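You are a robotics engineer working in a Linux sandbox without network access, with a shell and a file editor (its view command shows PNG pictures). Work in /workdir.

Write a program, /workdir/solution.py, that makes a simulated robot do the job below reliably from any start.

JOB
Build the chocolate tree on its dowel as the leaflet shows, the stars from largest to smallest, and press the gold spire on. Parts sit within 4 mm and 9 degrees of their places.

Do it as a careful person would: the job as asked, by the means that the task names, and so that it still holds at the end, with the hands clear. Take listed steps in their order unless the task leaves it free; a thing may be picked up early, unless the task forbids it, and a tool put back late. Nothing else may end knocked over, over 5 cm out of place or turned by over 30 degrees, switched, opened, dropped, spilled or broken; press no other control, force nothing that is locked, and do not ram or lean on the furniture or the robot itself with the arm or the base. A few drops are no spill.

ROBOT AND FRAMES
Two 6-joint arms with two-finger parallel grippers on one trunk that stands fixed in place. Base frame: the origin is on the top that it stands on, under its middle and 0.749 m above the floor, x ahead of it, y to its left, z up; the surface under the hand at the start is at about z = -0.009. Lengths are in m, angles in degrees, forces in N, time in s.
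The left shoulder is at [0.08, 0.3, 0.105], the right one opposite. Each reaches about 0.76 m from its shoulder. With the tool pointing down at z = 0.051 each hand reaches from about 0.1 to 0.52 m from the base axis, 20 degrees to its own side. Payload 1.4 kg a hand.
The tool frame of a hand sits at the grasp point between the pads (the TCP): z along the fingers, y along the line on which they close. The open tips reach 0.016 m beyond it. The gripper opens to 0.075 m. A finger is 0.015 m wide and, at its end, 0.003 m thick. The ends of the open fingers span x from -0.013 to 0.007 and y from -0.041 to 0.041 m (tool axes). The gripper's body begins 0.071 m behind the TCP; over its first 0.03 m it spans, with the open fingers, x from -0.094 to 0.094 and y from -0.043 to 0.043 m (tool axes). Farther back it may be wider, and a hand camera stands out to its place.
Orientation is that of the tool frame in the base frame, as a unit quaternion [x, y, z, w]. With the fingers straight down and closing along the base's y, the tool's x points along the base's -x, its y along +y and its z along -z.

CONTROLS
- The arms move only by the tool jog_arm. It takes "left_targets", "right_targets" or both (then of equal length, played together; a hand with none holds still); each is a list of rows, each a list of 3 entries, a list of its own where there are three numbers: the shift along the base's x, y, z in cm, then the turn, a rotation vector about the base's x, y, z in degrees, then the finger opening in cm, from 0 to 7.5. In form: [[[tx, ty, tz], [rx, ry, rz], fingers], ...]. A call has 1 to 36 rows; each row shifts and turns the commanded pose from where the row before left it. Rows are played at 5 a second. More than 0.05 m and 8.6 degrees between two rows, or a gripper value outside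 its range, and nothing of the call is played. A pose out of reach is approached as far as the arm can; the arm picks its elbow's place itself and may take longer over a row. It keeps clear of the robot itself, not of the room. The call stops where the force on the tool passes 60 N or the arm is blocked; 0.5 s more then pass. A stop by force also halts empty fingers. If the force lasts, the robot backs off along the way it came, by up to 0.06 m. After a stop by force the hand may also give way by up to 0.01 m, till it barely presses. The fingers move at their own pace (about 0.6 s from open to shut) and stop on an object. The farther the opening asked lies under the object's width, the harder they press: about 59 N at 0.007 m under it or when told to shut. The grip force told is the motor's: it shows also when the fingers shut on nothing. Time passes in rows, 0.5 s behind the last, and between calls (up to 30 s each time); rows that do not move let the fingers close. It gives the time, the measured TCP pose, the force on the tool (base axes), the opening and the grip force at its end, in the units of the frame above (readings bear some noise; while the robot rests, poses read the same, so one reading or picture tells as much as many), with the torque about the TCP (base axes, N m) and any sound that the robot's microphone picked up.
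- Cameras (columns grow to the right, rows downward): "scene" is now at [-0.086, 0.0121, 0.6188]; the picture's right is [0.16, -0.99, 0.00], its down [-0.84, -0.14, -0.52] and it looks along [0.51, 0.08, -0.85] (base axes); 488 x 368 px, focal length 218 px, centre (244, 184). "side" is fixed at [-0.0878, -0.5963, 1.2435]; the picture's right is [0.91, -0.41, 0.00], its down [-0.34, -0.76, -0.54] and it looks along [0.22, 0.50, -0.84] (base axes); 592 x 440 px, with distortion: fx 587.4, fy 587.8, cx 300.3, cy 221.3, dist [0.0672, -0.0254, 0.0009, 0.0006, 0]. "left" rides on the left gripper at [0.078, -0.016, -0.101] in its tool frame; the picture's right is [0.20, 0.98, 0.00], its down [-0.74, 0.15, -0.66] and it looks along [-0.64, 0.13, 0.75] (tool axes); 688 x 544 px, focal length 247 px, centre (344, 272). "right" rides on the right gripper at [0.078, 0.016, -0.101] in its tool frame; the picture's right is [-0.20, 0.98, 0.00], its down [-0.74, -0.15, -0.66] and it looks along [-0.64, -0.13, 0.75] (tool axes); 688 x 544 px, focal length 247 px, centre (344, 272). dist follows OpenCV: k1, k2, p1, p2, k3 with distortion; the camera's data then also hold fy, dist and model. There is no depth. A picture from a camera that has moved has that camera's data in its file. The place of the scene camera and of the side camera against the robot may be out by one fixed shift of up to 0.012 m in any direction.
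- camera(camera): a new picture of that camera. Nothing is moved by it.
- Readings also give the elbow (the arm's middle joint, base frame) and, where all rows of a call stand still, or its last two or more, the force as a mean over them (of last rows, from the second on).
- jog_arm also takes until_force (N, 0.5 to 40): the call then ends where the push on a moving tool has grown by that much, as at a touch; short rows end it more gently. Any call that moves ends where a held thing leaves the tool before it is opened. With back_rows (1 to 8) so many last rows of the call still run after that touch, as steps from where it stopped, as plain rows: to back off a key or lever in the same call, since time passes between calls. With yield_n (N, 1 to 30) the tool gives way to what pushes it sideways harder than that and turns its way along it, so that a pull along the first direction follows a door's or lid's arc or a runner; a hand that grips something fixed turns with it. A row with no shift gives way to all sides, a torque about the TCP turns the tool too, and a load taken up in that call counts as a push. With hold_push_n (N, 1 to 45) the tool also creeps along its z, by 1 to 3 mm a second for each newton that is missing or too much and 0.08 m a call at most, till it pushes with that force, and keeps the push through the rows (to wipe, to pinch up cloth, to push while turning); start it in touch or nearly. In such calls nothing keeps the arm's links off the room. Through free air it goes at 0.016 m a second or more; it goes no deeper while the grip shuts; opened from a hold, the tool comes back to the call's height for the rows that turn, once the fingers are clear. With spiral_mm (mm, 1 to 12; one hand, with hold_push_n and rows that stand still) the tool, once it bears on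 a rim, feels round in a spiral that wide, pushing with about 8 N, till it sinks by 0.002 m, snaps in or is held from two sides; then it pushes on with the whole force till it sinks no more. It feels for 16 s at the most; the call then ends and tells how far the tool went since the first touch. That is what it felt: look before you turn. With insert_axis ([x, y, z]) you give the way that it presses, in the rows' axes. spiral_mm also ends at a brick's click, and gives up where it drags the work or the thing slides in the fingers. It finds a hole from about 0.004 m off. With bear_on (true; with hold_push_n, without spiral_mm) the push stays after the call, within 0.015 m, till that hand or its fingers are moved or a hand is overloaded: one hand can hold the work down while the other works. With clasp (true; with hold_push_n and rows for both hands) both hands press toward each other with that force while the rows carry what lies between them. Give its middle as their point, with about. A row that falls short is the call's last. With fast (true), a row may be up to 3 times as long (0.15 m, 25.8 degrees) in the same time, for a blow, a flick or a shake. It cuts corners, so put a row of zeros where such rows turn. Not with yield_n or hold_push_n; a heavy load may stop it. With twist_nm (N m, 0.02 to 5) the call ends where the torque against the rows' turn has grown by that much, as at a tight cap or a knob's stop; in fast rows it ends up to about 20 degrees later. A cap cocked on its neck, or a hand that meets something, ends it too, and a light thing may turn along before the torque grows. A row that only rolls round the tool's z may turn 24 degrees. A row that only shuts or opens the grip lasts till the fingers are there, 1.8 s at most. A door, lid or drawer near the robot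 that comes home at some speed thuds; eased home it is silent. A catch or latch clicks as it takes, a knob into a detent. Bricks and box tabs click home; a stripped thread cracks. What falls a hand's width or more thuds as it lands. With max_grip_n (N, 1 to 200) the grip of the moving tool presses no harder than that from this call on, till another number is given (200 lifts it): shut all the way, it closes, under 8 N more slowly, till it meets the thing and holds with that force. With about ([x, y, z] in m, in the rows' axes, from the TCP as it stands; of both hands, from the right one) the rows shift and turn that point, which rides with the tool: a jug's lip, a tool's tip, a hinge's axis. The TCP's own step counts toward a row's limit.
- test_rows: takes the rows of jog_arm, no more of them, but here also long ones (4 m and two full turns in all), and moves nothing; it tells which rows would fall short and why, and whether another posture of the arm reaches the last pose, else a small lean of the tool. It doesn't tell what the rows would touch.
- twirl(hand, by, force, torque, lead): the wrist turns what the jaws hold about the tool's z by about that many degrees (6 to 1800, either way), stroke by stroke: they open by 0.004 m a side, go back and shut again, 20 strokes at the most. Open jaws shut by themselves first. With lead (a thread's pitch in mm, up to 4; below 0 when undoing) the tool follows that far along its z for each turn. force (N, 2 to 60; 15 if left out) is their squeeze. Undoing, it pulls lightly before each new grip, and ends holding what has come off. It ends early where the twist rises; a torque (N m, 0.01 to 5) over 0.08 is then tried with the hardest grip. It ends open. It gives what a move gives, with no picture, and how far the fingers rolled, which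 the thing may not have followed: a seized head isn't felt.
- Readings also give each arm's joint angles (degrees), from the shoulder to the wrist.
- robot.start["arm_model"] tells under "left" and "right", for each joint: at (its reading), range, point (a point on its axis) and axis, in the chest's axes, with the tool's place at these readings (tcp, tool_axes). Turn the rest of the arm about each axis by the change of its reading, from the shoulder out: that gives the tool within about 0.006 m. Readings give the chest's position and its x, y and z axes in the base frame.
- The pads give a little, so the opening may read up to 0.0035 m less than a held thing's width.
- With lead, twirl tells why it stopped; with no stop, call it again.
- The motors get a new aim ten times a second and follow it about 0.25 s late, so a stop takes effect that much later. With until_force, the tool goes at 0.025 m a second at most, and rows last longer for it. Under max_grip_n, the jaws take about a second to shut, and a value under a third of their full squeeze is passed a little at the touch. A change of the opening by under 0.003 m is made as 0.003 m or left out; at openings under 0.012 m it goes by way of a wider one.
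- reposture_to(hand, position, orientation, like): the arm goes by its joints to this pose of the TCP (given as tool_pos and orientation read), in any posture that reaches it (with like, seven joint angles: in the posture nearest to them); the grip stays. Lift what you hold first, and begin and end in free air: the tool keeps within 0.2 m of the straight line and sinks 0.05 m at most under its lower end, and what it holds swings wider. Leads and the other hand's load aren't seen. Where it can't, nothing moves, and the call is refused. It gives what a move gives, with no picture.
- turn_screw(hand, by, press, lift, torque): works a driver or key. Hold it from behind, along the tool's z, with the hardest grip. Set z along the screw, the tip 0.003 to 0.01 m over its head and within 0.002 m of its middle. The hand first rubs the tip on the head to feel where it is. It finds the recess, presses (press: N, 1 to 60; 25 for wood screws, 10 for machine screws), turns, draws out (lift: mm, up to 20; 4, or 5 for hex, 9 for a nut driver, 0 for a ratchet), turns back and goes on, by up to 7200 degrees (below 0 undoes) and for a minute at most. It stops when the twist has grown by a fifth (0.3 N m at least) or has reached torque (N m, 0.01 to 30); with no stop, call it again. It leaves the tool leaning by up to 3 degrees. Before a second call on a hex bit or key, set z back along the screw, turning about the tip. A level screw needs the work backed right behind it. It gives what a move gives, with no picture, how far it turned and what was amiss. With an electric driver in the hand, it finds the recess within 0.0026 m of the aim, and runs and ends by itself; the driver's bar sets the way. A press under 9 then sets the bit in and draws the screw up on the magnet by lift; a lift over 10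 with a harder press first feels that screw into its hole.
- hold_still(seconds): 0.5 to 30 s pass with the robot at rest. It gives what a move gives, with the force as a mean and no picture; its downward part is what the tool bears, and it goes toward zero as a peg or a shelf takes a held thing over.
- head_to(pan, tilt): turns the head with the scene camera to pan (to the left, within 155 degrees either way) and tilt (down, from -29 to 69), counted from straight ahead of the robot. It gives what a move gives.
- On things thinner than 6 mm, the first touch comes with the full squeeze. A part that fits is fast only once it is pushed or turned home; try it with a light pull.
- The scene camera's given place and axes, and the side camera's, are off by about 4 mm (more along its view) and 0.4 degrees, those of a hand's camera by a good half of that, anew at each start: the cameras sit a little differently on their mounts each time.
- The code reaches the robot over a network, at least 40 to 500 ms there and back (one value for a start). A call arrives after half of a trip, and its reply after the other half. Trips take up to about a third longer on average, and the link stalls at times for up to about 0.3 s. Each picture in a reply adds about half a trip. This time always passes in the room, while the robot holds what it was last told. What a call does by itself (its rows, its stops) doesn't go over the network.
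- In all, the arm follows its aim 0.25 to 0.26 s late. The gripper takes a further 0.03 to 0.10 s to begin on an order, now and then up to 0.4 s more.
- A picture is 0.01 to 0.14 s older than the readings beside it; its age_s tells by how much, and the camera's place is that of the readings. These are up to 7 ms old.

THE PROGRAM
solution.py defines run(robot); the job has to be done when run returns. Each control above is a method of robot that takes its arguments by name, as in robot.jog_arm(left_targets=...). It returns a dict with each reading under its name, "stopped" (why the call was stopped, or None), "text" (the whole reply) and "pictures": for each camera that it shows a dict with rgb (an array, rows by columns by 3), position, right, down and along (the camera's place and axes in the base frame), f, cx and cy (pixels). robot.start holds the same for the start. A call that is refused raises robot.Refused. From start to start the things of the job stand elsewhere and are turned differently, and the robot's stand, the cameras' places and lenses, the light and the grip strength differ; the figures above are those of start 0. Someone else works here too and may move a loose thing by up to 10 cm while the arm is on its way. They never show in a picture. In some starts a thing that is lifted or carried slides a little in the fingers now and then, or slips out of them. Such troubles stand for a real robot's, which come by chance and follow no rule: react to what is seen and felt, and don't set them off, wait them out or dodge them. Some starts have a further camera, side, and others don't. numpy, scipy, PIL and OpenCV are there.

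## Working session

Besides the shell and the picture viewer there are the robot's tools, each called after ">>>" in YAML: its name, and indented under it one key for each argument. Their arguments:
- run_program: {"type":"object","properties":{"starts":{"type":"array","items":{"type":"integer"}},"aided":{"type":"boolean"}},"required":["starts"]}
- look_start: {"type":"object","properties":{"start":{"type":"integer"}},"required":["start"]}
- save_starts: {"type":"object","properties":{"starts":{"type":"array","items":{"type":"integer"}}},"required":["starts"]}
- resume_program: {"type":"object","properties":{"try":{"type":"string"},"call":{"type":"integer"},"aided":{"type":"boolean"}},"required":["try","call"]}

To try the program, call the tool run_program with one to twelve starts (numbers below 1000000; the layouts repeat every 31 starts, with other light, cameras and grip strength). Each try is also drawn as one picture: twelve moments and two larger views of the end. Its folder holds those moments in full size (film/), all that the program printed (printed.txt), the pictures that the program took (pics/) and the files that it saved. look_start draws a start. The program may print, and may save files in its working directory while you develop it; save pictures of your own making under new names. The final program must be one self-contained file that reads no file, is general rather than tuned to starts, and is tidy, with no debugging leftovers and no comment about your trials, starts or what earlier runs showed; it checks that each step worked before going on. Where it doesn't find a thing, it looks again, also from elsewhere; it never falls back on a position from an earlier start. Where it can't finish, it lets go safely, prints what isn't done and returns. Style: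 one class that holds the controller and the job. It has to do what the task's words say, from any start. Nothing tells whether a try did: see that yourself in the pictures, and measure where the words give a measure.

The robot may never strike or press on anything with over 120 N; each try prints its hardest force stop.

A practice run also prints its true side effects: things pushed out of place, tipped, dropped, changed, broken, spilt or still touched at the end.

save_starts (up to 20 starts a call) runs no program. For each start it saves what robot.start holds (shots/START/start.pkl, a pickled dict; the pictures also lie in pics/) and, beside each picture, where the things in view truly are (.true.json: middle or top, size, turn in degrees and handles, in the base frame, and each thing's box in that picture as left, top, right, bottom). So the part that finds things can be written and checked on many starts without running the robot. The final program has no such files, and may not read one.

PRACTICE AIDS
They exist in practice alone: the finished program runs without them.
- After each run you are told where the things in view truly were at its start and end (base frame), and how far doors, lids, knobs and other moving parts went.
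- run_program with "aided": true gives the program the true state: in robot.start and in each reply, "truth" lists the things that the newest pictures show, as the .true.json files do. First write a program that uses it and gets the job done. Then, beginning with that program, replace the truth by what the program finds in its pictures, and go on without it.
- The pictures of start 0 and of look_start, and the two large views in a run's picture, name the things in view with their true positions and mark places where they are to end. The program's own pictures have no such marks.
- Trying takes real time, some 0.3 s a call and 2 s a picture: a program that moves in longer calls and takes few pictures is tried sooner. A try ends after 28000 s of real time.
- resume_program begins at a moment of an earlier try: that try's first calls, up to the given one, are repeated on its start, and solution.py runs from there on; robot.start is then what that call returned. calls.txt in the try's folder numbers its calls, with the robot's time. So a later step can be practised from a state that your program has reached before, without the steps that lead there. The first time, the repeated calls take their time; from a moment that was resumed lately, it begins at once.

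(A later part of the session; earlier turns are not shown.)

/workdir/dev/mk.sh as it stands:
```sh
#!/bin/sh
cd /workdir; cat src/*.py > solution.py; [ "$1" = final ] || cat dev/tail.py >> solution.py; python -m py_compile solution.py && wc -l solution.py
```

```bash
cd /workdir && cat src/b_mind.py
```

```text
class ChocolateTree:
    """The controller and the job."""

    CELL = 2 * MM
    GRID = vec(*np.meshgrid(np.arange(-0.06, 0.78, CELL), np.arange(-0.75, 0.75, CELL), indexing="ij"), 0)

    def __init__(self, robot):
        self.robot = robot
        self.rng = np.random.default_rng(1)
        self.state, self.cov = np.zeros(0), np.zeros((0, 0))
        self.table = self.unknowns([7 * MM], -4 * MM)
        self.head_shift = self.unknowns([5 * MM] * 3)
        self.head_mount = self.unknowns([3 * MM, 3 * MM, 5 * MM] + [0.4 * DEG] * 3)
        self.head_drift = self.unknowns([0.5 * MM] * 3 + [0.06 * DEG] * 3)
        self.arms = {name: self.new_arm(name, side) for name, side in (("left", 1), ("right", -1))}
        self.foot, self.leaflet = self.new_thing("foot"), self.new_thing("leaflet")
        self.parts = [self.new_thing(name) for name in ORDER]
        self.things = [self.foot, self.leaflet] + self.parts
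        self.stack, self.stray, self.snapped, self.head = [], None, False, None
        self.firmness = FIRM
        self.stand = [box((-58, 58), (-58, 58), (-20, 50)),
                      convex([vec(x + dx, y, z) for x, z in ((0, 0), (-0.14, 0.45))
                              for dx in (-0.025, 0.025) for y in (-0.025, 0.025)])]
        self.plates = [box((18, 102), (y - 103, y + 103), (-20, 16)) for y in (-300, 300)]
        self.spots = self.GRID[::10, ::10].reshape(-1, 3)
        self.interest = prospect(self.spots)
        self.territory = [vec(x, y, 0) for x in (0.0, 0.45) for y in (-0.4, 0.4)]
        self.note(robot.start)

    # ------------------------------------------------------------ the filter

    def unknowns(self, sigmas, means=0.0):
        """Adds values to the filter; gives their slots."""
        slots = slice(len(self.state), len(self.state) + len(sigmas))
        self.state = np.r_[self.state, np.zeros(len(sigmas)) + means]
        self.cov = np.pad(self.cov, (0, len(sigmas)))
        self.cov[slots, slots] = np.diag(np.square(sigmas))
        return Record(at=slots, sigmas=np.array(sigmas))

    def new_arm(self, name, side):
        start = self.robot.start
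        read = frame(start[name + "_tool_pos"], Rotation.from_quat(start[name + "_orientation"]).as_matrix())
        q = arm_joints(side, read)
        return Record(
            name=name, side=side, q=q, aim=q, slack=np.zeros(6), opening=MAX_GAP, views=[], snags=[],
            load=None, camera=inverse(read) @ picture_pose(start["pictures"][name]),
            base=self.unknowns([6 * MM, 5 * MM, 4 * MM, 0.3 * DEG, 0.4 * DEG, 0], [8 * MM, 0, 0, 0, -0.8 * DEG, 0]),
            zero=self.unknowns(np.array([1, 0.8, 1.2, 2, 2.5, 3]) * DEG, np.array([0, 0, 0, 1, 0, 0]) * DEG),
            sag=self.unknowns(np.array([0, 0.04, 0.08, 0.2, 0.3, 0.05]) * DEG,
                              np.array([0, 0.04, 0.03, 0.3, -0.4, 0]) * DEG),
            play=self.unknowns(np.full(6, 0.025 * DEG), np.array([0.13, 0.02, 0, 0, 0.04, 0.05]) * DEG),
            drift=self.unknowns(np.array([0.06, 0.05, 0.06, 0.12, 0.12, 0.12]) * DEG),
            mount=self.unknowns([2.8 * MM] * 3 + [0.3 * DEG] * 3))

    def new_thing(self, name):
        """Its holder is None until it is found, then the table, an arm or the foot."""
        return Record(name=name, shape=SHAPES[name], error=self.unknowns(np.zeros(6)), holder=None,
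                      rest=np.eye(4), misses=0, sightings=0, droops=0)

    def fade(self, values, kept):
        """Lets passing errors be drawn anew, but for a share that is kept."""
        self.state[values.at] *= kept
        self.cov[values.at] *= kept
        self.cov[:, values.at] *= kept
        self.cov[values.at, values.at] += np.diag(values.sigmas ** 2 * (1 - kept ** 2))

    def loosen(self, thing, sigmas):
        self.cov[thing.error.at, thing.error.at] += np.diag(np.square(sigmas))

    def assign(self, thing, holder, rest, sigmas):
        """Starts a thing afresh at a pose in its holder's frame."""
        thing.holder, thing.rest, thing.misses = holder, rest, 0
        self.fade(thing.error, 0)
        self.loosen(thing, sigmas)

    def linearise(self, pose_of):
        """A pose that depends on the state, and how its own step changes with the state."""
        poses = pose_of(self.state + np.vstack([0 * self.state, 1e-6 * np.eye(len(self.state))]))
        return poses[0], to_step(inverse(poses[0]) @ poses[1:]).T / 1e-6

    def absorb(self, slopes, info, pull, floor):
        """The Kalman update for a measured step, given in information form."""
        cross = self.cov @ slopes.T
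        gain = cross @ np.linalg.inv(np.eye(6) + info @ (slopes @ cross + floor))
        self.state += gain @ pull
        self.cov -= gain @ info @ cross.T
        self.cov = (self.cov + self.cov.T) / 2

    # ------------------------------------------------------------ where things truly are

    def mounting(self, arm, state):
        return frame(arm_base(arm.side)) @ to_pose(state[..., arm.base.at]) @ frame(-arm_base(arm.side))

    def joint_errors(self, arm, q, state):
        return (state[..., arm.zero.at] + state[..., arm.sag.at] * weight_torques(arm.side, q)
                - state[..., arm.play.at] * arm.slack + state[..., arm.drift.at])

    def tool(self, arm, state=None, q=None):
        """The true pose of a tool, now or at other joint readings."""
        state, q = self.state if state is None else state, arm.q if q is None else q
        return self.mounting(arm, state) @ arm_chain(arm.side, q + self.joint_errors(arm, q, state))[2]

    def solve(self, arm, tool):
        """The joint readings at which a tool truly has a pose."""
        q = arm_joints(arm.side, inverse(self.mounting(arm, self.state)) @ tool)
        return q - self.joint_errors(arm, q - self.state[arm.zero.at], self.state)

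    def level(self):
        return self.state[self.table.at][0]

    def held_pose(self, thing, state=None):
        """The pose of a thing in its holder's frame."""
        error = (self.state if state is None else state)[..., thing.error.at]
        return frame(thing.rest[:3, 3] + error[..., :3], turn(error[..., 3:]) @ thing.rest[:3, :3])

    def pose(self, thing, state=None):
        state = self.state if state is None else state
        if thing.holder is self.table:
            carrier = frame(state[..., self.table.at] * UP)
        elif thing.holder is self.foot:
            carrier = self.pose(self.foot, state)
        else:
            carrier = self.tool(thing.holder, state)
        return carrier @ self.held_pose(thing, state)

    def eye(self, view, state):
        if view.arm is None:
            error = state[..., self.head_mount.at] + state[..., self.head_drift.at]
            return frame(state[..., self.head_shift.at]) @ view.pose @ to_pose(error)
        return self.tool(view.arm, state) @ view.arm.camera @ to_pose(state[..., view.arm.mount.at])

    def known(self):
        return [thing for thing in self.things if thing.holder is not None]

    def loose(self):
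        return [part for part in self.parts if part.holder is self.table]

    def link_balls(self, arm, q):
        """Balls that fill an arm from its base to its wrist, and their radii."""
        points = arm_chain(arm.side, q + self.state[arm.zero.at])[0]
        stations = np.r_[0, np.linspace(1, 2, 7), np.linspace(2, 3, 7)[1:], 3.5, 4]
        blend = np.maximum(0, 1 - abs(stations[:, None] - np.arange(6)))
        radii = np.array([52, 48, 42, 42, 42, 42, 48, 52, 50, 42, 40, 40, 42, 45, 42, 40]) * MM
        return apply(self.mounting(arm, self.state), blend @ points), radii

    # ------------------------------------------------------------ seeing

    def note(self, reply):
        self.reply = reply
        self.snapped |= "heard: snap" in reply["text"]
        for name, arm in self.arms.items():
            axes = Rotation.from_quat(reply[name + "_orientation"]).as_matrix()
            self.follow(arm, frame(reply[name + "_tool_pos"], axes))
            arm.gap = reply[name + "_finger_gap"]

    def follow(self, arm, read):
        q = arm_joints(arm.side, read)
        way = norm(q - arm.q)
        if way > 0.3 * DEG:
            self.fade(arm.drift, 0.9 * np.exp(-way / (30 * DEG)))
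        arm.slack = np.clip(arm.slack + (q - arm.q) / (0.2 * DEG), -1, 1)
        arm.q = q

    def view_of(self, picture, arm):
        pose = picture_pose(picture)
        if arm:
            self.follow(arm, pose @ inverse(arm.camera))
        else:
            self.fade(self.head_drift, 0)
        raw = picture["rgb"].astype(np.float32)
        image = cv2.GaussianBlur(raw, (0, 0), 0.7)
        view = Record(arm=arm, pose=pose, image=image, focal=picture["f"], size=np.array(raw.shape[1::-1]),
                      centre=np.array([picture["cx"], picture["cy"]]) - 0.5, fits={},
                      fine_field=edge_field(image, 5), field=edge_field(cv2.GaussianBlur(raw, (0, 0), 1.2), 7))
        if arm:
            uv = np.stack(np.meshgrid(*[np.arange(2, n, 4) for n in view.size]), -1)
            rays = vec(*np.moveaxis((uv - view.centre) / view.focal, -1, 0), 1).reshape(-1, 3)
            camera = arm.camera @ to_pose(self.state[arm.mount.at])
            hand = screened(self.hand(arm).pieces, apply(camera, rays), camera[:3, 3], 2 * MM)
            view.field *= cv2.resize(1 - hand.reshape(uv.shape[:2]).astype(np.float32), view.size)[..., None]
        view.wide_field = cv2.GaussianBlur(view.field, (0, 0), 1.5)
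        return view

    @staticmethod
    def hand(arm):
        return gripper(round(arm.gap / MM * 5) / 5)

    def occlusion(self, view, state, but=None):
        """A test for points in the camera's frame: does the robot or a known thing hide them?"""
        eye = self.eye(view, state)
        solids = [(t.shape.pieces, self.pose(t, state)) for t in self.known() if t is not but]
        solids += [(self.hand(arm).pieces, self.tool(arm, state)) for arm in self.arms.values()]
        solids = [(pieces, inverse(pose) @ eye) for pieces, pose in solids + [(self.stand + self.plates, np.eye(4))]]
        centres, radii = map(np.concatenate, zip(*[self.link_balls(a, a.q) for a in self.arms.values()]))

        def hidden(points):
            hit = passes_within(apply(eye, points), eye[:3, 3], centres, radii).any(1)
            for pieces, local in solids:
                grow = min(2 * norm(local[:3, 3]) / view.focal, 5 * MM)
                hit |= screened(pieces, apply(local, points), local[:3, 3], grow)
            return hit

        return hidden

    def match(self, view, thing, slack=np.zeros(6)):
        """Fits a thing where the filter expects it, with more slack in its pose if so asked."""
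        pose, slopes = self.linearise(lambda x: inverse(self.eye(view, x)) @ self.pose(thing, x))
        own = slopes[:, thing.error.at] * slack
        spread = slopes @ self.cov @ slopes.T + own @ own.T
        hidden = self.occlusion(view, self.state, thing)
        outline = trace(view, thing.shape, pose, hidden)
        if len(outline.uv) < 8:
            return None
        step = sweep(view, outline, pose, spread, self.rng)
        guess = self.state + self.cov @ slopes.T @ np.linalg.solve(spread + 1e-10 * np.eye(6), step)
        fit = fit_outline(view, thing.shape, pose, spread, step, self.occlusion(view, guess, thing))
        if fit:
            fit.slopes, fit.slack, fit.eye = slopes, slack, inverse(pose)[:3, 3]
            fit.doubt = np.sqrt(((outline.slopes @ spread) * outline.slopes).sum(1).mean()) * pose[2, 3] / view.focal
        return fit

    def accept(self, view, thing, fit):
        self.loosen(thing, fit.slack)
        bent = np.repeat([0.05 * MM + 0.06 * norm(fit.step[:3]), 0.03 * DEG + 0.06 * norm(fit.step[3:])], 3)
        # A hand sees its own load at a shallow angle, and misjudges how far away that is.
        depth = np.r_[fit.eye, 0, 0, 0] * 0.01 * (thing.holder is view.arm)
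        self.absorb(fit.slopes, fit.info, fit.pull, np.diag(bent ** 2) + np.outer(depth, depth))
        thing.misses, thing.sightings = 0, thing.sightings + 1
        view.fits[id(thing)] = fit

    def track(self, view, thing):
        """Updates the filter with a thing in a picture, or counts a miss; gives the share that should show."""
        fit = self.match(view, thing)
        if fit is None or fit.doubt > 8 * MM and thing.shape.radius < 25 * MM:
            return 0
        shown = fit.outline.shown
        needed = 0.5 + 2 / len(fit.outline.uv) + min(0.1, 15 * fit.doubt) + 0.1 * (1 - shown)
        good = fit.quality > needed and fit.surprise < 25
        shaky = not good or fit.quality < 0.8 and any(thing is arm.load for arm in self.arms.values())
        if shaky and fit.doubt < 4 * MM and shown > 0.4 and len(fit.outline.uv) > 13:
            loose = self.match(view, thing, self.leeway(thing))
            if loose and loose.quality > max(needed + 0.1, fit.quality + 0.1 * (fit.surprise < 25)):
                fit, good = loose, True
            elif fit.quality < 0.4 and shown > 0.6:
                thing.misses += 1
        if good:
            self.accept(view, thing, fit)
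        return shown

    def leeway(self, thing):
        """How far a thing may have shifted unnoticed: on the table, on the dowel or in the fingers."""
        if thing.holder is self.table:
            return looseness(5 * MM, 6 * DEG, 0, 0)
        if thing.holder is self.foot:
            return looseness(0.3 * MM, 8 * DEG, MM, DEG)
        return np.array([2.5 * MM, 0.5 * MM, 2.5 * MM, 2 * DEG, 6 * DEG, 2 * DEG])

    def calibrate_mount(self, view):
        """Fits the open fingers, which tells how the hand camera sits."""
        arm = view.arm
        pose, slopes = self.linearise(lambda x: inverse(arm.camera @ to_pose(x[..., arm.mount.at])))
        shape = solid(self.hand(arm).edges, [])
        spread = slopes @ self.cov @ slopes.T
        field = edge_field(cv2.GaussianBlur(view.image, (0, 0), 1.0), 7)
        bare = Record(**{**vars(view), "field": field, "wide_field": cv2.GaussianBlur(field, (0, 0), 1.5)})
        fit = fit_outline(view, shape, pose, spread, sweep(bare, trace(view, shape, pose), pose, spread, self.rng))
        if fit and fit.quality > 0.6:
            self.absorb(slopes, fit.info, fit.pull, np.diag([0.4 * MM] * 3 + [0.2 * DEG] * 3) ** 2)

    def study(self, view):
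        """Follows every known thing in a picture, those most easily told apart first."""
        eye = self.eye(view, self.state)

        def prominence(thing):
            way = middle(thing.name, self.pose(thing)) - eye[:3, 3]
            return min(thing.shape.radius, 0.05) / norm(way) * (0.3 + abs(way[2]) / norm(way))

        order = sorted(self.known(), key=prominence, reverse=True)
        if not self.calibrated(view.arm):
            order.sort(key=lambda thing: thing is not self.foot)
        for thing in order:
            if thing is not self.leaflet and prominence(thing) * view.focal > 3:
                self.track(view, thing)
        for part in self.loose():
            doubtful = id(part) in view.fits and view.fits[id(part)].quality < 0.8
            if part.misses > min(part.sightings - 1, 1) or doubtful and self.size_lead(view, part) < -1:
                self.forget(part)
        if any(id(part) in view.fits for part in self.stack):
            self.foot.misses = 0

    def size_lead(self, view, part):
        """How clearly a star fits better at its own size than at the next ones; from 1 on it is plain."""
        if part.name not in STARS:
            return np.inf
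        own, slack = part.shape, self.leeway(part)
        fit, rivals = self.match(view, part, slack), []
        for name, (tip, _) in STARS.items():
            if 0 < abs(tip - STARS[part.name][0]) < 10:
                part.shape = SHAPES[name]
                rivals.append(self.match(view, part, slack))
        part.shape = own
        if not (fit and all(rivals)):
            return 0
        return (fit.quality - max(rival.quality for rival in rivals)) * min(len(fit.outline.uv), 100) / 10

    def suspect(self, place, reach):
        """Draws the search to the table round a place."""
        away = norm((self.spots - place)[:, :2])
        self.interest = np.maximum(self.interest, np.exp(-(away / reach) ** 2) / reach)

    def forget(self, part):
        """Gives a part up as lost, to be looked for around its last place first."""
        self.interest = np.maximum(self.interest, prospect(self.spots) * 0.05)
        place = self.pose(part)[:3, 3]
        self.suspect(place, 0.13)
        if norm((place - self.dowel(0))[:2]) < 20 * MM:
            self.stray = part
        part.holder, part.sightings, part.shape = None, 0, SHAPES[part.name]

    def identify(self, view, place, radius, tint, hidden):
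        """The best fitting kind of thing for a patch on the table: its merit, name and pose."""
        light, (glare, red, yellow) = np.median(tint[:, 0]), tint[tint[:, 0].argmax()]
        likely = {name: 0.45 < radius / (notch * MM) < 2.3 for name, (_, notch) in STARS.items()}
        likely.update(trunk=light < -0.1 and 8 * MM < radius < 38 * MM,
                      ring=radius < 28 * MM and glare > -0.25 and red + yellow < 0.6,
                      spire=radius < 36 * MM and np.percentile(tint[:, 2], 80) > 0.4)
        camera = inverse(self.eye(view, self.state)) @ frame(self.level() * UP)
        trials = []
        for name in filter(likely.get, likely):
            yaws = np.arange(0, 60, 12) if name in STARS else np.arange(0, 360, 15) if name == "spire" else [0]
            reach = 5 if name == "ring" else 7
            shifts = vec(*np.mgrid[-reach:reach + 1, -reach:reach + 1].reshape(2, -1), 0) * 3 * MM
            for yaw in yaws:
                pose = camera @ lying(name, place, yaw * DEG)
                outline = trace(view, SHAPES[name], pose, spacing=3.0)
                if len(outline.uv) > 5:
                    uv = pixels(view, apply(pose, outline.place) + (shifts @ camera[:3, :3].T)[:, None])
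                    score = agreement(view.field, uv, outline.normals) @ outline.weight / outline.weight.sum()
                    trials.append((score.max(), name, lying(name, place + shifts[score.argmax()], yaw * DEG)))
        best = (0, None, None)
        for score, name, rest in sorted(trials, key=lambda trial: -trial[0])[:6]:
            if score < 0.25:
                break
            ways = np.kron(np.eye(2), rest[:3, :3].T) * looseness(2 * MM, 4 * DEG, MM, 0)
            shape, pose, spread = SHAPES[name], camera @ rest, ways @ ways.T
            step = sweep(view, trace(view, shape, pose), pose, spread, self.rng, 600)
            fit = fit_outline(view, shape, pose, spread, step, hidden)
            if fit and fit.outline.shown > 0.6:
                rest = rest @ to_pose(fit.step)
                merit = fit.quality - 0.3 * np.average(np.minimum(abs(fit.miss), 1), weights=fit.outline.weight)
                if merit - 0.1 * (name in STARS) > best[0]:
                    rest = lying(name, middle(name, rest) * [1, 1, 0], yaw_of(name, rest))
                    best = (merit - 0.1 * (name in STARS), name, rest)
        return best

    def discover(self, view):
        """Looks over the table in a picture for the things that aren't known."""
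        eye = self.eye(view, self.state)
        cells = apply(inverse(eye), self.GRID + (self.level() + 8 * MM) * UP)
        uv, far = pixels(view, cells), norm(cells)
        steep = eye[2, 3] / far
        valid = in_picture(view, uv) & (steep > 0.42) & (cells[..., 2] > 0.03) & (far < 4.6 * MM * view.focal)
        hidden = self.occlusion(view, self.state)
        free = valid[::2, ::2].copy()
        free[free] = ~hidden(cells[::2, ::2][free])
        valid &= np.kron(free, np.ones((2, 2), bool))[:len(valid), :valid.shape[1]]
        if valid[::8, ::8].sum() < 20:
            return
        plain = ndimage.minimum_filter(valid, 15) & (far < 1.8 * MM * view.focal) & (steep > 0.55)
        self.interest[plain[::10, ::10].ravel()] *= 0.25
        tint = tint_map(view, uv, valid)
        finds = []
        for (i, j), radius in blobs(tint, valid):
            patch = tint[max(i - 4, 0):i + 5, max(j - 4, 0):j + 5].reshape(-1, 3)
            if prospect(self.GRID[i, j]) > 0:
                finds.append(self.identify(view, self.GRID[i, j], radius * self.CELL, patch, hidden))
        for merit, name, rest in sorted(finds, key=lambda find: -find[0]):
            part = next((t for t in self.parts if t.name == name and t.holder is None), None)
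            if merit < 0.35 or part is None or not self.vacant(name, rest):
                continue
            self.assign(part, self.table, rest, looseness(6 * MM, 8 * DEG * (name in STARS or name == "spire")))
            fit = self.match(view, part)
            unmistakable = [t.name for t in self.parts if t.name in STARS and t.holder is None] == [name]
            if fit and fit.quality > 0.55 and (unmistakable or merit > 0.5 and self.size_lead(view, part) > 0.3):
                self.accept(view, part, fit)
                self.territory.append(rest[:3, 3])
            else:
                part.holder = None
                self.suspect(rest[:3, 3], 0.03)

    def vacant(self, name, rest):
        """Whether no known part or foot lies where a thing would."""
        return all(norm((middle(name, rest) - middle(t.name, self.pose(t)))[:2])
                   > 0.55 * (SHAPES[name].radius + t.shape.radius)
                   for t in self.known() if t.holder is self.table and t is not self.leaflet)

    def locate(self, view, thing):
        """Searches a whole picture for the foot or the leaflet; if that fails, all stays as it was."""
        eye, old = self.eye(view, self.state), self.held_pose(thing)
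        before = self.state.copy(), self.cov.copy(), dict(vars(thing))
        if thing is self.foot:
            places, turns = self.GRID[30:360:3, 100:-100:3].reshape(-1, 3), np.zeros(1)
            sigmas = looseness(6 * MM, 12 * DEG * (len(self.stack) > 1), 0, 0)
        else:
            places, turns = self.GRID[200::5, ::5].reshape(-1, 3), np.arange(-50, 51, 4) * DEG
            sigmas = looseness(6 * MM, 2 * DEG, 0, 0)
        yaws = (heading_of(places - eye[:3, 3]) - np.pi / 2)[:, None] + turns
        rests = frame(places[:, None], turn(yaws[..., None] * UP)).reshape(-1, 4, 4)
        camera = inverse(eye) @ frame(self.level() * UP)
        scores = rank_poses(view, thing.shape, camera @ rests, vec(0, -0.45, 0.6))
        if thing.holder is not None:
            scores -= 0.2 * (norm(rests[:, :3, 3] - old[:3, 3]) > 0.14)
            rests[:, :3, :3] = old[:3, :3]
        fits = []
        for _ in range(8):
            rest = rests[scores.argmax()]
            scores[norm(rests[:, :3, 3] - rest[:3, 3]) < 20 * MM] = -1
            self.assign(thing, self.table, rest, sigmas)
            fit = self.match(view, thing)
            if fit and fit.outline.shown > 0.3:
                fits.append((fit.quality * (0.7 + 0.3 * fit.outline.shown), rest, fit))
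        merit, rest, fit = max(fits, key=lambda f: f[0], default=(0, None, None))
        if merit > (0.62 if thing is self.foot else 0.55):
            thing.rest = rest
            self.accept(view, thing, fit)
        else:
            self.state, self.cov, fields = before
            vars(thing).update(fields)

    def calibrated(self, arm, limit=0.7 * DEG):
        """Whether the direction of a hand camera is known to within a limit."""
        slopes = self.linearise(lambda x: self.eye(Record(arm=arm), x))[1][3:]
        return np.trace(slopes @ self.cov @ slopes.T) < limit ** 2
```

```bash
cd /workdir && cat src/c_move.py src/d_plan.py
```

```text
    def look(self, arm):
        """Takes and studies a picture of a hand camera."""
        view = self.view_of(self.robot.camera(camera=arm.name)["pictures"][arm.name], arm)
        if len(arm.views) < 3 and arm.gap > 60 * MM and arm.load is None:
            self.calibrate_mount(view)
        arm.views.append(arm.q)
        self.study(view)
        if self.foot.misses:
            self.glance(self.foot)
        if len(self.known()) < len(self.things) and self.calibrated(arm, 1.2 * DEG):
            self.discover(view)
        return view

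    def glance(self, thing):
        """Looks for the foot or the leaflet with the head camera; tells whether it is seen."""
        view = self.view_of(self.robot.camera(camera="scene")["pictures"]["scene"], None)
        shown = 1 if thing.holder is None else self.track(view, thing)
        if id(thing) not in view.fits and (shown > 0.5 or thing.misses):
            self.locate(view, thing)
        self.head = view.pose[:3, 3]
        return id(thing) in view.fits

    def overview(self, thing):
        """Turns the head until the foot or the leaflet is seen."""
        for pan, tilt in ((0, 52), (25, 42), (-25, 50), (10, 62), (45, 50), (0, 58)):
            if self.glance(thing):
                return
            self.note(self.robot.head_to(pan=pan, tilt=tilt))
        raise RuntimeError(f"the {thing.name} can't be found")

    # ------------------------------------------------------------ keeping clear

    def other(self, arm):
        return next(a for a in self.arms.values() if a is not arm)

    def balls(self, arm, q, opening, load=None):
        """Balls round an arm's links, hand and load, for a batch of joint readings."""
        local = gripper(round(opening / MM)).balls
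        if load is not None:
            rim = apply(self.held_pose(load), load.shape.edges[::len(load.shape.edges) // 50, :3])
            if not self.well_held(load):
                rim = np.r_[rim, rim @ turn(vec(0, -50 * DEG, 0))]
            local = np.r_[local, np.c_[rim, np.full(len(rim), 2 * MM)]]
        links, radii = self.link_balls(arm, q)
        return np.concatenate([links, apply(self.tool(arm, q=q), local[:, :3])], -2), np.r_[radii, local[:, 3]]

    def clearance(self, arm, q, opening, load=None, but=(), table=True, far=0.06):
        """The room round an arm at each of a batch of joint readings, up to far."""
        centres, radii = self.balls(arm, q, opening, load)
        body, body_radii = centres[:, :5], radii[:5]
        centres, radii = centres[:, 6:], radii[6:]
        room = np.full(centres.shape[:2], far)
        if table:
            room = np.minimum(room, centres[..., 2] - radii - self.level())
        fence = ConvexHull(np.array(self.territory)[:, :2]).equations
        room = np.minimum(room, 0.15 - (centres[..., :2] @ fence[:, :2].T + fence[:, 2]).max(-1) - radii)
        solids = [(t.shape.pieces, self.pose(t), 12 * MM * (t is self.leaflet)) for t in self.known()
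                  if t is not load and not any(t is b for b in but)]
        for pieces, pose, doubt in solids + [(self.stand, np.eye(4), 6 * MM), (self.plates, np.eye(4), 6 * MM)]:
            local = apply(inverse(pose), centres)
            for piece in pieces:
                near = norm(local - piece.centre) < piece.radius + radii + far
                depth = (local[near] @ piece.planes[:, :3].T + piece.planes[:, 3]).max(-1)
                depth -= doubt + np.broadcast_to(radii, near.shape)[near]
                if pieces is self.plates:
                    # Their place is known only roughly, and a part may lie right beside them.
                    depth = np.maximum(depth, 4 * MM + depth / 8)
                room[near] = np.minimum(room[near], depth)
        own = norm(centres[:, 10:, None] - body[:, None]) - radii[10:, None] - body_radii
        mate = self.other(arm)
        others, other_radii = self.balls(mate, mate.q, mate.opening)
        bulky = other_radii > 8 * MM
        across = np.sqrt(np.maximum((centres ** 2).sum(-1)[..., None] - 2 * centres @ others[bulky].T
                                    + (others[bulky] ** 2).sum(-1), 0)) - radii[:, None] - other_radii[bulky]
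        return np.min([room.min(1), own.min((1, 2)) - 5 * MM, across.min((1, 2)) - 20 * MM], 0)

    def vias(self, arm, ends, wildness, count=200):
        """Random joint readings between two others, raised and drawn in, the nearest to both first."""
        rng = self.rng
        blend = np.clip(rng.uniform(-0.5, 1.5, (count, 1)), 0, 1)
        tools = self.tool(arm, q=ends[0] + blend * (ends[1] - ends[0]))
        inward = (arm_base(arm.side) - tools[:, :3, 3]) * [1, 1, 0]
        places = tools[:, :3, 3] + inward * rng.uniform(-0.3 * wildness, 0.65, (count, 1))
        places[:, 2] = np.minimum(places[:, 2] + rng.uniform(-0.1, 0.3, count), 0.33 + 0.1 * wildness)
        spin, tip = wildness * rng.normal(size=(2, count, 1)) * 0.5
        vias = self.solve(arm, frame(places, turn(spin * UP) @ tools[:, :3, :3] @ turn(tip * vec(0, 1, 0))))
        vias[:, 0] += wildness * rng.normal(size=count) * 0.3
        vias = vias[(joint_room(vias) > 4 * DEG) & (abs(vias[:, 4] - np.pi / 2) < 65 * DEG)]
        return vias[np.argsort(joint_distance(vias[:, None], ends).sum(1))]

    def route(self, arm, goal):
        """Joint readings to pass through on a clear way to a goal, found by growing a tree from each end."""
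        ends = np.array([arm.q, goal])
        spare = self.clearance(arm, ends, arm.opening, arm.load) - 3 * MM

        def clear(q):
            needed = np.minimum((spare + 0.08 * joint_distance(q[:, None], ends)).min(1), margin)
            return self.clearance(arm, q, arm.opening, arm.load, far=margin + 0.03) >= needed

        def advance(a, b):
            """How far a straight way is clear, and whether that is all of it."""
            way = np.linspace(a, b, int(joint_distance(a, b) / (12 * MM)) + 3)
            blocked = np.flatnonzero(~clear(way))
            return (way[max(blocked[0] - 2, 0)], False) if len(blocked) else (b, True)

        def grow(tree, via):
            """Adds a branch towards a via; a tree holds the whole way to each of its nodes."""
            branch = min(tree, key=lambda way: joint_distance(way[-1], via))
            node, there = advance(branch[-1], via)
            tree.append(branch + [node])
            return there

        trees = [[ends[0]]], [[ends[1]]]
        for wildness, margin in ((0.3, 24 * MM), (0.7, 22 * MM), (1, 17 * MM), (1, 13 * MM), (1.3, 10 * MM)):
            margin += 16 * MM * (len(arm.views) < 4)
            vias = np.r_[ends[1:], self.vias(arm, ends, wildness)]
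            for k, via in enumerate(vias[clear(vias)][:50]):
                first, second = trees[::1 if k % 2 == 0 else -1]
                grow(first, via)
                if grow(second, first[-1][-1]):
                    path, stops = trees[0][-1] + trees[1][-1][-2::-1], [0]
                    while stops[-1] < len(path) - 1:
                        stops.append(next(i for i in range(len(path) - 1, 0, -1)
                                          if i == stops[-1] + 1 or advance(path[stops[-1]], path[i])[1]))
                    return np.array(path)[stops[1:]]
        raise self.snag(arm, goal, "has no clear way")

    def admitted(self, arm, tools):
        """Whether the robot, which keeps well clear of its own body, lets the hand have all of some poses."""
        trials = ({arm.name + "_targets": self.rows(arm, np.linspace(arm.aim, q, 5)[1:])} for q in self.solve(arm, tools))
        return not any("no clear posture" in self.robot.test_rows(**trial)["text"] for trial in trials)

    @staticmethod
    def snag(arm, q, trouble):
        """Notes a posture that couldn't be had, so that plans shun it; gives the error to raise."""
        arm.snags.append(q)
        return RuntimeError(f"the {arm.name} arm {trouble}")

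    # ------------------------------------------------------------ moving

    def rows(self, arm, aims):
        poses = arm_chain(arm.side, np.vstack([arm.aim, aims]))[2]
        shifts = np.diff(poses[:, :3, 3], axis=0) * 100
        turns = turn_vector(poses[1:, :3, :3] @ np.swapaxes(poses[:-1, :3, :3], 1, 2)) / DEG
        return [[s.tolist(), t.tolist(), min(arm.opening * 100, 7.5)] for s, t in zip(shifts, turns)]

    def drive(self, arm, aims, **options):
        """Plays joint aims as rows; raises if the arm is stopped or loses its load."""
        for chunk in np.array_split(aims, (len(aims) - 1) // 36 + 1):
            reply = self.robot.jog_arm(**{arm.name + "_targets": self.rows(arm, chunk)}, **options)
            self.note(reply)
            trouble = reply["stopped"] or ("out of reach" in reply["text"] and "a pose was out of reach")
            arm.aim = arm.q if trouble else chunk[-1]
            if arm.load is not None and (arm.gap < arm.held_gap - 8 * MM or "left the tool" in str(trouble)):
                name = arm.load.name
                self.forget(arm.load)
                arm.load = None
                raise RuntimeError(f"the {name} slipped out of the fingers")
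            if trouble:
                raise self.snag(arm, aims[-1], f"was stopped: {trouble}")

    def paced(self, arm, start, goal, stride):
        """Joint aims from a start to a goal, eased in and out, the tool going a stride a row at most."""
        poses = arm_chain(arm.side, np.linspace(start, goal, 21))[2]
        steps = to_step(inverse(poses[:-1]) @ poses[1:])
        count = int(32 * max(norm(steps[:, :3]).max() / stride, norm(steps[:, 3:]).max() / (8 * DEG))) + 1
        return start + np.outer(eased(count), goal - start)

    def travel(self, arm, tool):
        """Takes a tool to a pose by a clear way."""
        goal = self.solve(arm, tool)
        if joint_room(goal) < DEG:
            raise self.snag(arm, goal, "can't reach a pose")
        stops = np.vstack([arm.aim, self.route(arm, goal)])
        legs = []
        for a, b in zip(stops, stops[1:]):
            room = self.clearance(arm, np.linspace(a, b, 12)[2:-2], arm.opening, arm.load).min()
            legs.append(self.paced(arm, a, b, np.clip(1.3 * room, 15 * MM, 32 * MM if arm.load else 45 * MM)))
        aims = np.vstack([np.vstack([leg, leg[-1]]) for leg in legs])
        trial = self.rows(arm, aims[::-(len(aims) // 36 + 1)][::-1])
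        if "fall short" in self.robot.test_rows(**{arm.name + "_targets": trial})["text"]:
            raise self.snag(arm, goal, "can't follow its way")
        self.drive(arm, aims)

    def glide(self, arm, tool, stride=15 * MM, point=np.zeros(3)):
        """Takes a point of the tool straight to its place at a pose nearby, keeping the lead that the aim has."""
        start = self.tool(arm) @ frame(point)
        step = to_step(inverse(start) @ tool @ frame(point))
        count = int(1.6 * max(norm(step[:3]) / stride, norm(step[3:]) / (5 * DEG))) + 1
        way = self.solve(arm, start @ to_pose(np.outer(eased(count), step)) @ frame(-point))
        if joint_room(way).min() < min(0, joint_room(arm.q)):
            raise self.snag(arm, way[-1], "can't reach a pose")
        aims = way + np.clip(arm.aim - arm.q, -1.5 * DEG, 1.5 * DEG)
        self.drive(arm, np.vstack([aims, aims[-1]]))

    def rise(self, arm, height):
        """Lifts a hand, drawn back first where the robot's body is in the way; gives the pose that it rose from."""
        tool = self.tool(arm)
        for _ in range(5):
            if self.admitted(arm, moved(tool, np.outer([0.6, 1, 0.3], height * UP))):
                break
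            tool = moved(tool, 10 * MM * np.cross(UP, tool[:3, 1]) + 0.5 * MM * UP)
            self.glide(arm, tool)
        self.glide(arm, moved(tool, height * UP))
        return tool

    def settle(self, arm, tool, tolerance=0.6 * MM, point=np.zeros(3), tries=5):
        """Corrects the aim by the readings until a point of the tool rests where it should, or is held off."""
        target = apply(tool, point[None])[0]
        for _ in range(tries):
            now = self.tool(arm)
            askew = norm(to_step(inverse(now) @ tool)[3:]) > 0.7 * DEG
            held_off = norm(self.reply[arm.name + "_contact_force"]) > 25
            if held_off or norm(apply(now, point[None])[0] - target) < tolerance and not askew:
                return
            axes = (tool if askew else now)[:3, :3]
            change = self.solve(arm, frame(target - axes @ point, axes)) - arm.q
            self.drive(arm, [arm.aim + 0.75 * np.clip(change, -2 * DEG, 2 * DEG)])

    def fingers(self, arm, opening, **options):
        arm.opening = min(opening, MAX_GAP)
        self.drive(arm, [arm.aim] * 2, **options)

    def park(self, arm):
        """Folds an arm back over its own side, away from the tree."""
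        headings = arm.side * np.array([15, 35, 55, -5]) * DEG
        tools = frame(arm_base(arm.side) * [1, 1, 0] + 0.2 * bearing(headings) + 0.29 * UP,
                      attitude(headings, 45 * DEG))
        tool = tools[np.minimum(norm((tools[:, :3, 3] - self.dowel(0))[:, :2]), 0.25).argmax()]
        if norm(self.tool(arm)[:3, 3] - tool[:3, 3]) > 30 * MM:
            self.travel(arm, tool)

    def park_both(self):
        for arm in self.arms.values():
            self.park(arm)

    # ------------------------------------------------------------ looking round

    def viewpoints(self, arm, targets, distances, tilts=(-10, 40), count=900):
        """Random clear tool poses whose camera has one of the targets in the open part of its picture."""
        rng = self.rng
        targets = targets[rng.integers(len(targets), size=count)]
        headings = heading_of(targets - arm_base(arm.side)) + rng.normal(size=count) * 40 * DEG
        axes = attitude(headings, rng.uniform(*tilts, count) * DEG) @ arm.camera[:3, :3]
        rays = vec(rng.uniform(-0.6, 0.6, count), rng.uniform(-0.75, -0.25, count), 1)
        rays *= (rng.uniform(*distances, count) / norm(rays))[:, None]
        tools = frame(targets - (axes @ rays[..., None])[..., 0], axes) @ inverse(arm.camera)
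        q = self.solve(arm, tools)
        fine = np.flatnonzero((joint_room(q) > 8 * DEG) & (tools[:, 2, 3] > 0.11))[:250]
        fine = fine[self.clearance(arm, q[fine], arm.opening, arm.load) > 50 * MM] if len(fine) else fine
        return tools[fine], q[fine]

    @staticmethod
    def in_sight(arm, tools, points, farthest):
        """For each tool pose and point, whether the hand camera would see it past the gripper."""
        seen = apply(inverse(tools @ arm.camera), points)
        u, v = np.moveaxis(seen[..., :2] / np.maximum(seen[..., 2:], MM), -1, 0)
        return (abs(u) < 1.25) & (abs(v) < 1) & ((v < -0.2) | (abs(u) > 0.8)) & (norm(seen) < farthest)

    def visit(self, arm, tools, scores):
        """Goes to the best of some poses that can be reached; tells whether there was one."""
        for k in np.argsort(-scores)[:4]:
            try:
                self.travel(arm, tools[k])
                return True
            except RuntimeError:
                if norm(arm.aim - arm.q) == 0:
                    self.park(arm)
        return False

    def survey_options(self, arm):
        """Views for an arm, rated by the unsearched table and the landmarks they show, and by novelty."""
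        chances = self.interest / self.interest.sum()
        marks = np.array([middle(t.name, self.pose(t)) for t in self.known() if t is not self.leaflet])
        targets = np.r_[self.spots[self.rng.choice(len(chances), 30, p=chances)], marks]
        tools, q = self.viewpoints(arm, targets if len(arm.views) > 1 else self.dowel(0.05)[None], (0.2, 0.38))
        eyes = (tools @ arm.camera)[:, None, :3, 3]
        shown = self.in_sight(arm, tools, self.spots, 0.44) & (eyes[..., 2] > 0.58 * norm(eyes - self.spots))
        novelty = np.min([norm((q - past) * [0.5, 0.7, 0.7, 1, 1, 0.7]) for past in arm.views + [arm.q]], 0)
        scores = np.sqrt(self.in_sight(arm, tools, marks, 0.4).sum(1)) * (0.3 + np.minimum(novelty, 1))
        if len(self.known()) < len(self.things):
            scores = 0.3 * scores + 6 * (shown @ chances) * (scores > 0 if len(arm.views) < 5 else 1)
        if len(arm.views) < 5:
            rim = self.dowel(FOOT_TOP) + self.foot.shape.radius * bearing(np.arange(8) * np.pi / 4)
            centres, radii = self.balls(arm, q, arm.opening)
            scores = scores * [0.3 ** passes_within(rim, self.head, c, radii).any(1).sum() for c in centres]
        return Record(arm=arm, tools=tools, scores=scores, shown=shown)

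    def survey(self, options):
        """Takes a view. An arm that isn't calibrated yet goes by the foot, so that must not have been moved."""
        arm = options.arm
        if self.visit(arm, options.tools, options.scores):
            if self.calibrated(arm) or self.glance(self.foot) or len(arm.views) >= 5:
                self.interest[options.shown[options.scores.argmax()]] *= 0.4
                self.look(arm)

    def search(self, wanted, most=14):
        """Looks over the table from ever new places until wanted() gives what it is after."""
        for _ in range(most):
            if wanted():
                break
            options = max(map(self.survey_options, self.arms.values()), key=lambda o: o.scores.max(initial=-1))
            self.park(self.other(options.arm))
            self.survey(options)
        return wanted()

    def inspect(self, arm, thing, tries=3):
        """Looks at a thing from new places; gives its fit once it is seen."""
        for _ in range(tries):
            if thing.holder is None:
                return None
            target = middle(thing.name, self.pose(thing))[None]
            tools, q = self.viewpoints(arm, target, (0.16, 0.3), (0, 60))
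            down = (tools @ arm.camera)[:, :3, 3] - target
            scores = np.minimum(norm(q - arm.q), 0.6) - 2 * norm(down) - 2 * abs(down[:, 2] / norm(down) - 0.6)
            if self.visit(arm, tools, scores) and id(thing) in (view := self.look(arm)).fits:
                return view.fits[id(thing)]
        return None

    def watch(self, arm):
        """Sets the free arm's camera on the dowel's tip from the side; gives that arm if it could."""
        mate, tip = self.other(arm), self.dowel(DOWEL_TOP)
        tools, q = self.viewpoints(mate, tip[None], (0.2, 0.42), (30, 75))
        sight = (tools @ mate.camera)[:, :3, 3] - tip
        tool = self.tool(arm)
        ahead = np.cross(tool[:3, 1], UP)
        scores = (norm(np.cross(sight, ahead)[:, 2:]) - 0.5 * abs(sight[:, 2]) + 0.2 * sight @ ahead) / norm(sight)
        scores -= 2 * norm(sight) + 0.1 * norm(q - mate.q)
        apart = norm((tools[:, :3, 3] - tip)[:, :2]) > 0.14
        return mate if self.visit(mate, tools[apart], scores[apart]) else None

    # ------------------------------------------------------------ planning

    def dowel(self, height):
        return self.pose(self.foot)[:3, 3] + height * UP

    def seat(self):
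        """The height above the table at which the next part comes to rest."""
        return FOOT_TOP + sum(part.shape.height for part in self.stack)

    def floor(self, part):
        return self.pose(part)[2, 3] if part.holder is self.foot else self.level()

    def due_yaw(self, name):
        """The yaw at which the topmost star has its tips over the notches of the one below."""
        yaws = np.array([yaw_of(t.name, self.pose(t)) for t in self.stack if t.name in STARS and t.name != name])
        if name not in STARS or not len(yaws):
            return None
        yaws = yaws + 30 * DEG * np.arange(len(yaws), 0, -1)
        return yaws[-1] + wrap(yaws - yaws[-1], 60 * DEG).mean() / 2

    def burden(self, arm, tools, opening, but, offsets, least=2 * MM):
        """How awkward a batch of tool poses is, shifted by each offset; infinite where one can't be had."""
        q = np.array([self.solve(arm, moved(tools, offset)) for offset in offsets])
        spare = joint_room(q).min(0)
        cost = np.where(spare > 3 * DEG, np.maximum(0, 1 - spare / (18 * DEG)) ** 2 * 3, np.inf)
        cost += 0.3 * (q[0, :, 4] - np.pi / 2) ** 2 + 0.1 * q[0, :, 5] ** 2
        cost += sum(2 * np.exp(-(joint_distance(q, snag).min(0) / 0.07) ** 2) for snag in arm.snags)
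        fine = np.isfinite(cost)
        if fine.any():
            room = self.clearance(arm, q[[0, -1]][:, fine].reshape(-1, 6), opening, None, but, False, 15 * MM)
            room = room.reshape(2, -1).min(0)
            cost[fine] += np.where(room > least, 3 * (1 - room / (15 * MM)) ** 2, np.inf)
        return cost

    def grips(self, part, pose, hover=HOVER):
        """Every way to take a part that lies at a pose, with its cost."""
        tilts = np.arange(-35, 51, 5) * DEG
        headings, tilts = (a.ravel() for a in np.meshgrid(grip_headings(part.name, pose), tilts))
        tools = grip_pose(part.name, pose, self.floor(part), headings, tilts)
        helds = inverse(tools) @ pose
        skews = abs(helds[:, 1, 2])
        # Right beside an arm's base, the fingers may have to be spread round its corner.
        openings = {open_width(part.name)} | ({MAX_GAP} if base_distance(pose[:3, 3]) < 0.15 else set())
        ways = []
        for arm, opening in product(self.arms.values(), openings):
            costs = self.burden(arm, tools, opening, [part], [0 * UP, hover * UP]) + 12 * skews
            costs += (np.minimum(tilts + 15 * DEG, 0) / (20 * DEG)) ** 2 + (opening > min(openings))
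            ways += [Record(arm=arm, heading=headings[k], tilt=tilts[k], tool=tools[k], held=helds[k], skew=skews[k],
                            opening=min(opening + 20 * MM * skews[k], MAX_GAP), hover=hover, cost=costs[k], spots=[])
                     for k in np.flatnonzero(np.isfinite(costs))]
        return ways

    def viable(self, way):
        """Whether the robot lets its hand come down to a grip, with a little room to spare."""
        arm, place = way.arm, way.tool[:3, 3]
        if arm.opening != way.opening:
            self.fingers(arm, way.opening)
        spare = 4 * MM * bearing(heading_of(arm_base(np.sign(place[1])) - place))
        return self.admitted(arm, moved(way.tool, np.outer([0.6, 0, 1], way.hover * UP) + spare))

    def lowest(self, part, held):
        """How far down the dowel a part that is held so can be brought."""
        return DOWEL_TOP - 4 * MM if part.name == "spire" else max(self.seat(), DOWEL_TOP - headroom(held))

    def threading(self, arm, part, held):
        """The cost of threading a part that an arm holds so, and the best headings at the tip and below."""
        tilt, lowest = upright_tilt(held), self.lowest(part, held)
        fall = lowest - self.seat()
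        if tilt < -5 * DEG or fall > (3 * MM if part.name in STARS else 75 * MM):
            return np.inf, 0, 0
        headings, yaw = np.arange(-180, 180, 10) * DEG, self.due_yaw(part.name)
        if yaw is not None:
            headings += heading_of(np.cross(upright_pose(held, UP, 0.0, yaw)[:3, 1], UP))

        def costs(height, rise):
            return self.burden(arm, upright_pose(held, self.dowel(height), headings), grip_width(part.name),
                               [part, self.foot] + self.stack, [0 * UP, rise * UP], 8 * MM)

        top, way = costs(DOWEL_TOP - 7 * MM, APPROACH + 7 * MM), DOWEL_TOP - lowest
        middle_way, bottom = costs(lowest + way / 3, way / 3), costs(lowest, way / 3)
        ends = np.arange(0, 36, 1 if yaw is None else 6)[:, None]
        twists = np.array([0, -2, 2, -4, 4, -6, 6])[:1 if way < 20 * MM else None]
        total = (top[(ends + twists) % 36] + middle_way[(ends + twists // 2) % 36] / 2 + bottom[ends]) / 2.5
        total += abs(twists) * 0.3
        end, twist = np.unravel_index(total.argmin(), total.shape)
        comfort = (tilt - (85 if part.name == "spire" else 35) * DEG) / (25 * DEG)
        heading = headings[ends[end, 0]]
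        return total.min() + (fall / 0.04) ** 2 + comfort ** 2, heading + twists[twist] * 10 * DEG, heading

    def direct(self, part, pose, known):
        """The ways to take a part from a pose and thread it, cheapest first; known keeps threadings worked out."""
        ways = [way for way in self.grips(part, pose) if way.skew < 0.15]
        for way in ways:
            key = way.arm.name, round(upright_tilt(way.held) / DEG)
            if key not in known:
                known[key] = self.threading(way.arm, part, way.held)[0]
            way.cost += known[key]
        return sorted((way for way in ways if way.cost < np.inf), key=lambda way: way.cost)

    def free_spots(self, part):
        """Places between the things where a part can lie in the open, the roomiest in the middle first."""
        spots = self.spots[(abs(self.spots[:, 1]) < 0.42) & (abs(self.spots[:, 0] - 0.33) < 0.19)]
        room = np.full(len(spots), 0.06 + part.shape.radius)
        for thing in self.known():
            if thing is not part and thing.holder is self.table:
                local = apply(inverse(self.pose(thing)), spots + (self.level() + 8 * MM) * UP)
                for piece in thing.shape.pieces:
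                    room = np.minimum(room, (local @ piece.planes[:, :3].T + piece.planes[:, 3]).max(1))
        room -= max(part.shape.radius, part.shape.height / 2)
        order = np.argsort(0.12 * norm(spots - [0.33, 0, 0]) - room + self.rng.uniform(0, 0.03, len(spots)))
        return spots[order[room[order] > 15 * MM]]

    def relay(self, arm, part, held, spot, known):
        """The cost of putting a held part down on a spot to thread it from there, and the best heading."""
        headings = np.arange(-180, 180, 20) * DEG
        tools = resting_pose(part.name, held, spot + self.level() * UP, headings)
        costs = self.burden(arm, tools, open_width(part.name), [part], [0 * UP, HOVER * UP], 6 * MM)
        order = np.argsort(costs)[:1 if part.name in ("ring", "trunk") else 18:2]
        options = [(np.inf, 0)]
        for k in order[np.isfinite(costs[order])]:
            onward = [way.cost for way in self.direct(part, tools[k] @ held, known)]
            options.append((costs[k] / 2 + min(onward + [50]), headings[k]))
        return min(options)

    def plan(self, part):
        """How to get a part onto the dowel: a grip, with a spot to put it down first where that helps."""
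        known = {}
        best = next(filter(self.viable, self.direct(part, self.pose(part), known)), Record(cost=np.inf))
        if best.cost < DETOUR + 1.5:
            return best
        grips = self.grips(part, self.pose(part))
        if min([way.cost for way in grips], default=np.inf) > 6:
            grips += self.grips(part, self.pose(part), 0.6 * HOVER)
        grips.sort(key=lambda way: way.cost + (way.tilt - 25 * DEG) ** 2)
        grips = list(islice(filter(self.viable, grips), 12))
        for count, spot in enumerate(self.free_spots(part)[:60] if grips else []):
            if count > 10 and best.cost < 20:
                break
            way = grips[min(int(self.rng.exponential(count / 3)), len(grips) - 1)]
            cost = DETOUR + way.cost + self.relay(way.arm, part, way.held, spot, known)[0]
            if cost < best.cost:
                best = Record(**{**vars(way), "cost": cost, "spots": [spot]})
        if best.cost == np.inf:
            raise RuntimeError(f"no way was found to bring the {part.name} to the dowel")
        return best

    def pressing(self, tip):
        """The arm and heading for a push down on a place: the soft wrist should have a short lever."""
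        headings = np.arange(0, 360, 3) * DEG
        tools = pressing_pose(tip, headings)
        ways = []
        for arm in self.arms.values():
            costs = self.burden(arm, tools, 0, self.stack[-1:], [0 * UP, APPROACH * UP], 8 * MM)
            q = self.solve(arm, tools)
            lead = PRESS * press_lead(arm.side, q)
            costs += (norm(lead) / (10 * DEG)) ** 2 + np.maximum(0, DEG - joint_room(q + lead)) / DEG
            costs += np.maximum(0, abs(q[:, 4] - np.pi / 2) - 77 * DEG) / DEG + self.rng.uniform(0, 0.3, len(costs))
            ways.append((costs.min(), arm, headings[costs.argmin()]))
        cost, arm, heading = min(ways, key=lambda way: way[0])
        if cost == np.inf:
            raise RuntimeError("the top of the tree is out of reach")
        return arm, heading
```

```bash
cd /workdir && cat dev/tail.py && sh dev/mk.sh final
```

```text
# ======================================================== development only
import pickle as _pk, traceback as _tb, time as _time
np.set_printoptions(precision=1, suppress=True, linewidth=200)


class Spy:
    def __init__(s, r):
        s.r, s.start, s.Refused, s.log, s.truth = r, r.start, getattr(r, 'Refused', Exception), [], r.start.get('truth')
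        s.n = 0

    def __getattr__(s, name):
        def call(**k):
            s.n += 1
            try:
                r = getattr(s.r, name)(**k)
            except s.Refused as e:
                s.log.append((name, k, {'refused': str(e)})); raise
            s.log.append((name, k, {**r, 'pictures': {c: {a: b for a, b in p.items() if a != 'rgb'} for c, p in r.get('pictures', {}).items()}}))
            if name == 'camera': s.truth = r.get('truth')
            t = r['text']
            if r.get('stopped') or 'heard' in t: say('   !', s.n, r.get('stopped'), [l for l in t.split('\n') if 'heard' in l])
            return r
        return call


_LOG = []
def say(*a): _LOG.append(' '.join(map(str, a)))


def _tname(t):
    n = t['name']
    return 'star %d' % (1 + int(np.argmin([abs(s[0] * 2e-3 - t['size'][0]) for s in STARS.values()]))) if 'star' in n else n.split()[-1]


import io as _io, zlib as _zl
_SNAP = {}
class _P(_pk.Pickler):
    def persistent_id(s, o): return next((n for n, v in SHAPES.items() if v is o), None) if type(o) is Record else None


class Dev(ChocolateTree):
    def view_of(s, picture, arm):
        b = _io.BytesIO(); _P(b).dump({k: v for k, v in vars(s).items() if k not in ('robot', 'reply', 'spots', 'prospect', 'stand', 'plates') and not callable(v)}); _SNAP[s.robot.n] = b.getvalue()
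        return super().view_of(picture, arm)

    def tr(s, th):
        c = middle(th.name, s.pose(th)); C = [t for t in s.robot.truth or [] if _tname(t) == th.name]
        return min(C, key=lambda t: norm(c - t['centre'])) if C else None

    def look(s, arm):
        v = super().look(arm); who = sys._getframe(1).f_code.co_name
        k = 1
        while who in ('confirm_tree', '<listcomp>'): k += 1; who = sys._getframe(k).f_code.co_name
        o = ['  look', s.robot.n, arm.name[0], who, 'fits', len(v.fits), 'known', len(s.known())]
        for th in [a.load for a in s.arms.values() if a.load] + [s.foot] * (who in ('thread', 'leave_on_dowel', 'press') or any(a.load for a in s.arms.values())) + s.stack[-1:] * (who in ('leave_on_dowel', 'press')) + [t for t in [s.target] if t and t.holder is s.table]:
            f = v.fits.get(id(th)); o += ['|', th.name, 'q%.2f n%d' % (f.quality, len(f.outline.uv)) if f else 'MISS']
            t = s.tr(th)
            if t: o += [(middle(th.name, s.pose(th)) - t['centre']) * 1e3, 'tilt%d' % t['tilt']] + (['yaw%.0f' % wrap(yaw_of(th.name, s.pose(th)) / DEG - t['yaw'], 60)] if th.name in STARS else [])
        for a in s.arms.values():
            if a.load and who in ('thread', 'entered'):
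                o += ['| off', s.offset(a.load) * 1e3]; t, f = s.tr(a.load), s.tr(s.foot)
                if t and f: o += ['true', (np.subtract(t['centre'], f['centre']) - UP * (a.load.shape.height / 2 + .103)) * 1e3]
        say(*o); return v
    target = None

    def plan(s, part):
        s.target = part; w = super().plan(part)
        say('PLAN', s.robot.n, 't%.0f' % s.reply['clock'], part.name, w.arm.name, 'h%.0f a%.0f cost %.1f' % (w.heading / DEG, w.tilt / DEG, w.cost), 'relay' * len(w.spots), s.pose(part)[:2, 3] * 100); return w

    def grasp(s, arm, part):
        r = super().grasp(arm, part); say('  grasp', s.robot.n, r, '%.1f' % (arm.gap * 1e3), s.reply[arm.name + '_gripper_force']); return r

    def tighten(s, arm, part):
        super().tighten(arm, part); say("  tight", s.robot.n, "%.1f" % (arm.gap * 1e3), s.reply[arm.name + "_gripper_force"], s.firmness)

    def glance(s, th):
        p = s.held_pose(th)[:2, 3]; r = super().glance(th); say('  glance', s.robot.n, th.name, r, (s.held_pose(th)[:2, 3] - p) * 1e3); return r

    def forget(s, th): say('  FORGET', s.robot.n, th.name); super().forget(th)

    def drive(s, arm, aims, **k):
        try: super().drive(arm, aims, **k)
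        finally:
            if sys._getframe(1).f_code.co_name == 'press': say('  press', s.robot.n, s.reply[arm.name + '_contact_force'], s.tool(arm)[:3, 3] * 1e3, (arm.aim - arm.q) / DEG, '%.1f' % (arm.gap * 1e3))


import sys, builtins
def print(*a): say('PRINT', *a); builtins.print(*a)


def run(robot):
    spy = Spy(robot); t0 = _time.process_time()
    try:
        J = Dev(spy); J.run()
    except Exception:
        say(_tb.format_exc()); builtins.print(_tb.format_exc()[-700:])
    finally:
        builtins.print('stack', len(J.stack), 'snapped', J.snapped, 'calls', spy.n, 'pics', sum(l[0] == 'camera' for l in spy.log), 'clock', J.reply['clock'], 'cpu %.0f' % (_time.process_time() - t0))
        _pk.dump((spy.start, spy.log), open('log.pkl', 'wb')); _pk.dump(_SNAP, open('snap.pkl', 'wb')); open('dev.txt', 'w').write('\n'.join(_LOG) + '\n')
1939 solution.py
```

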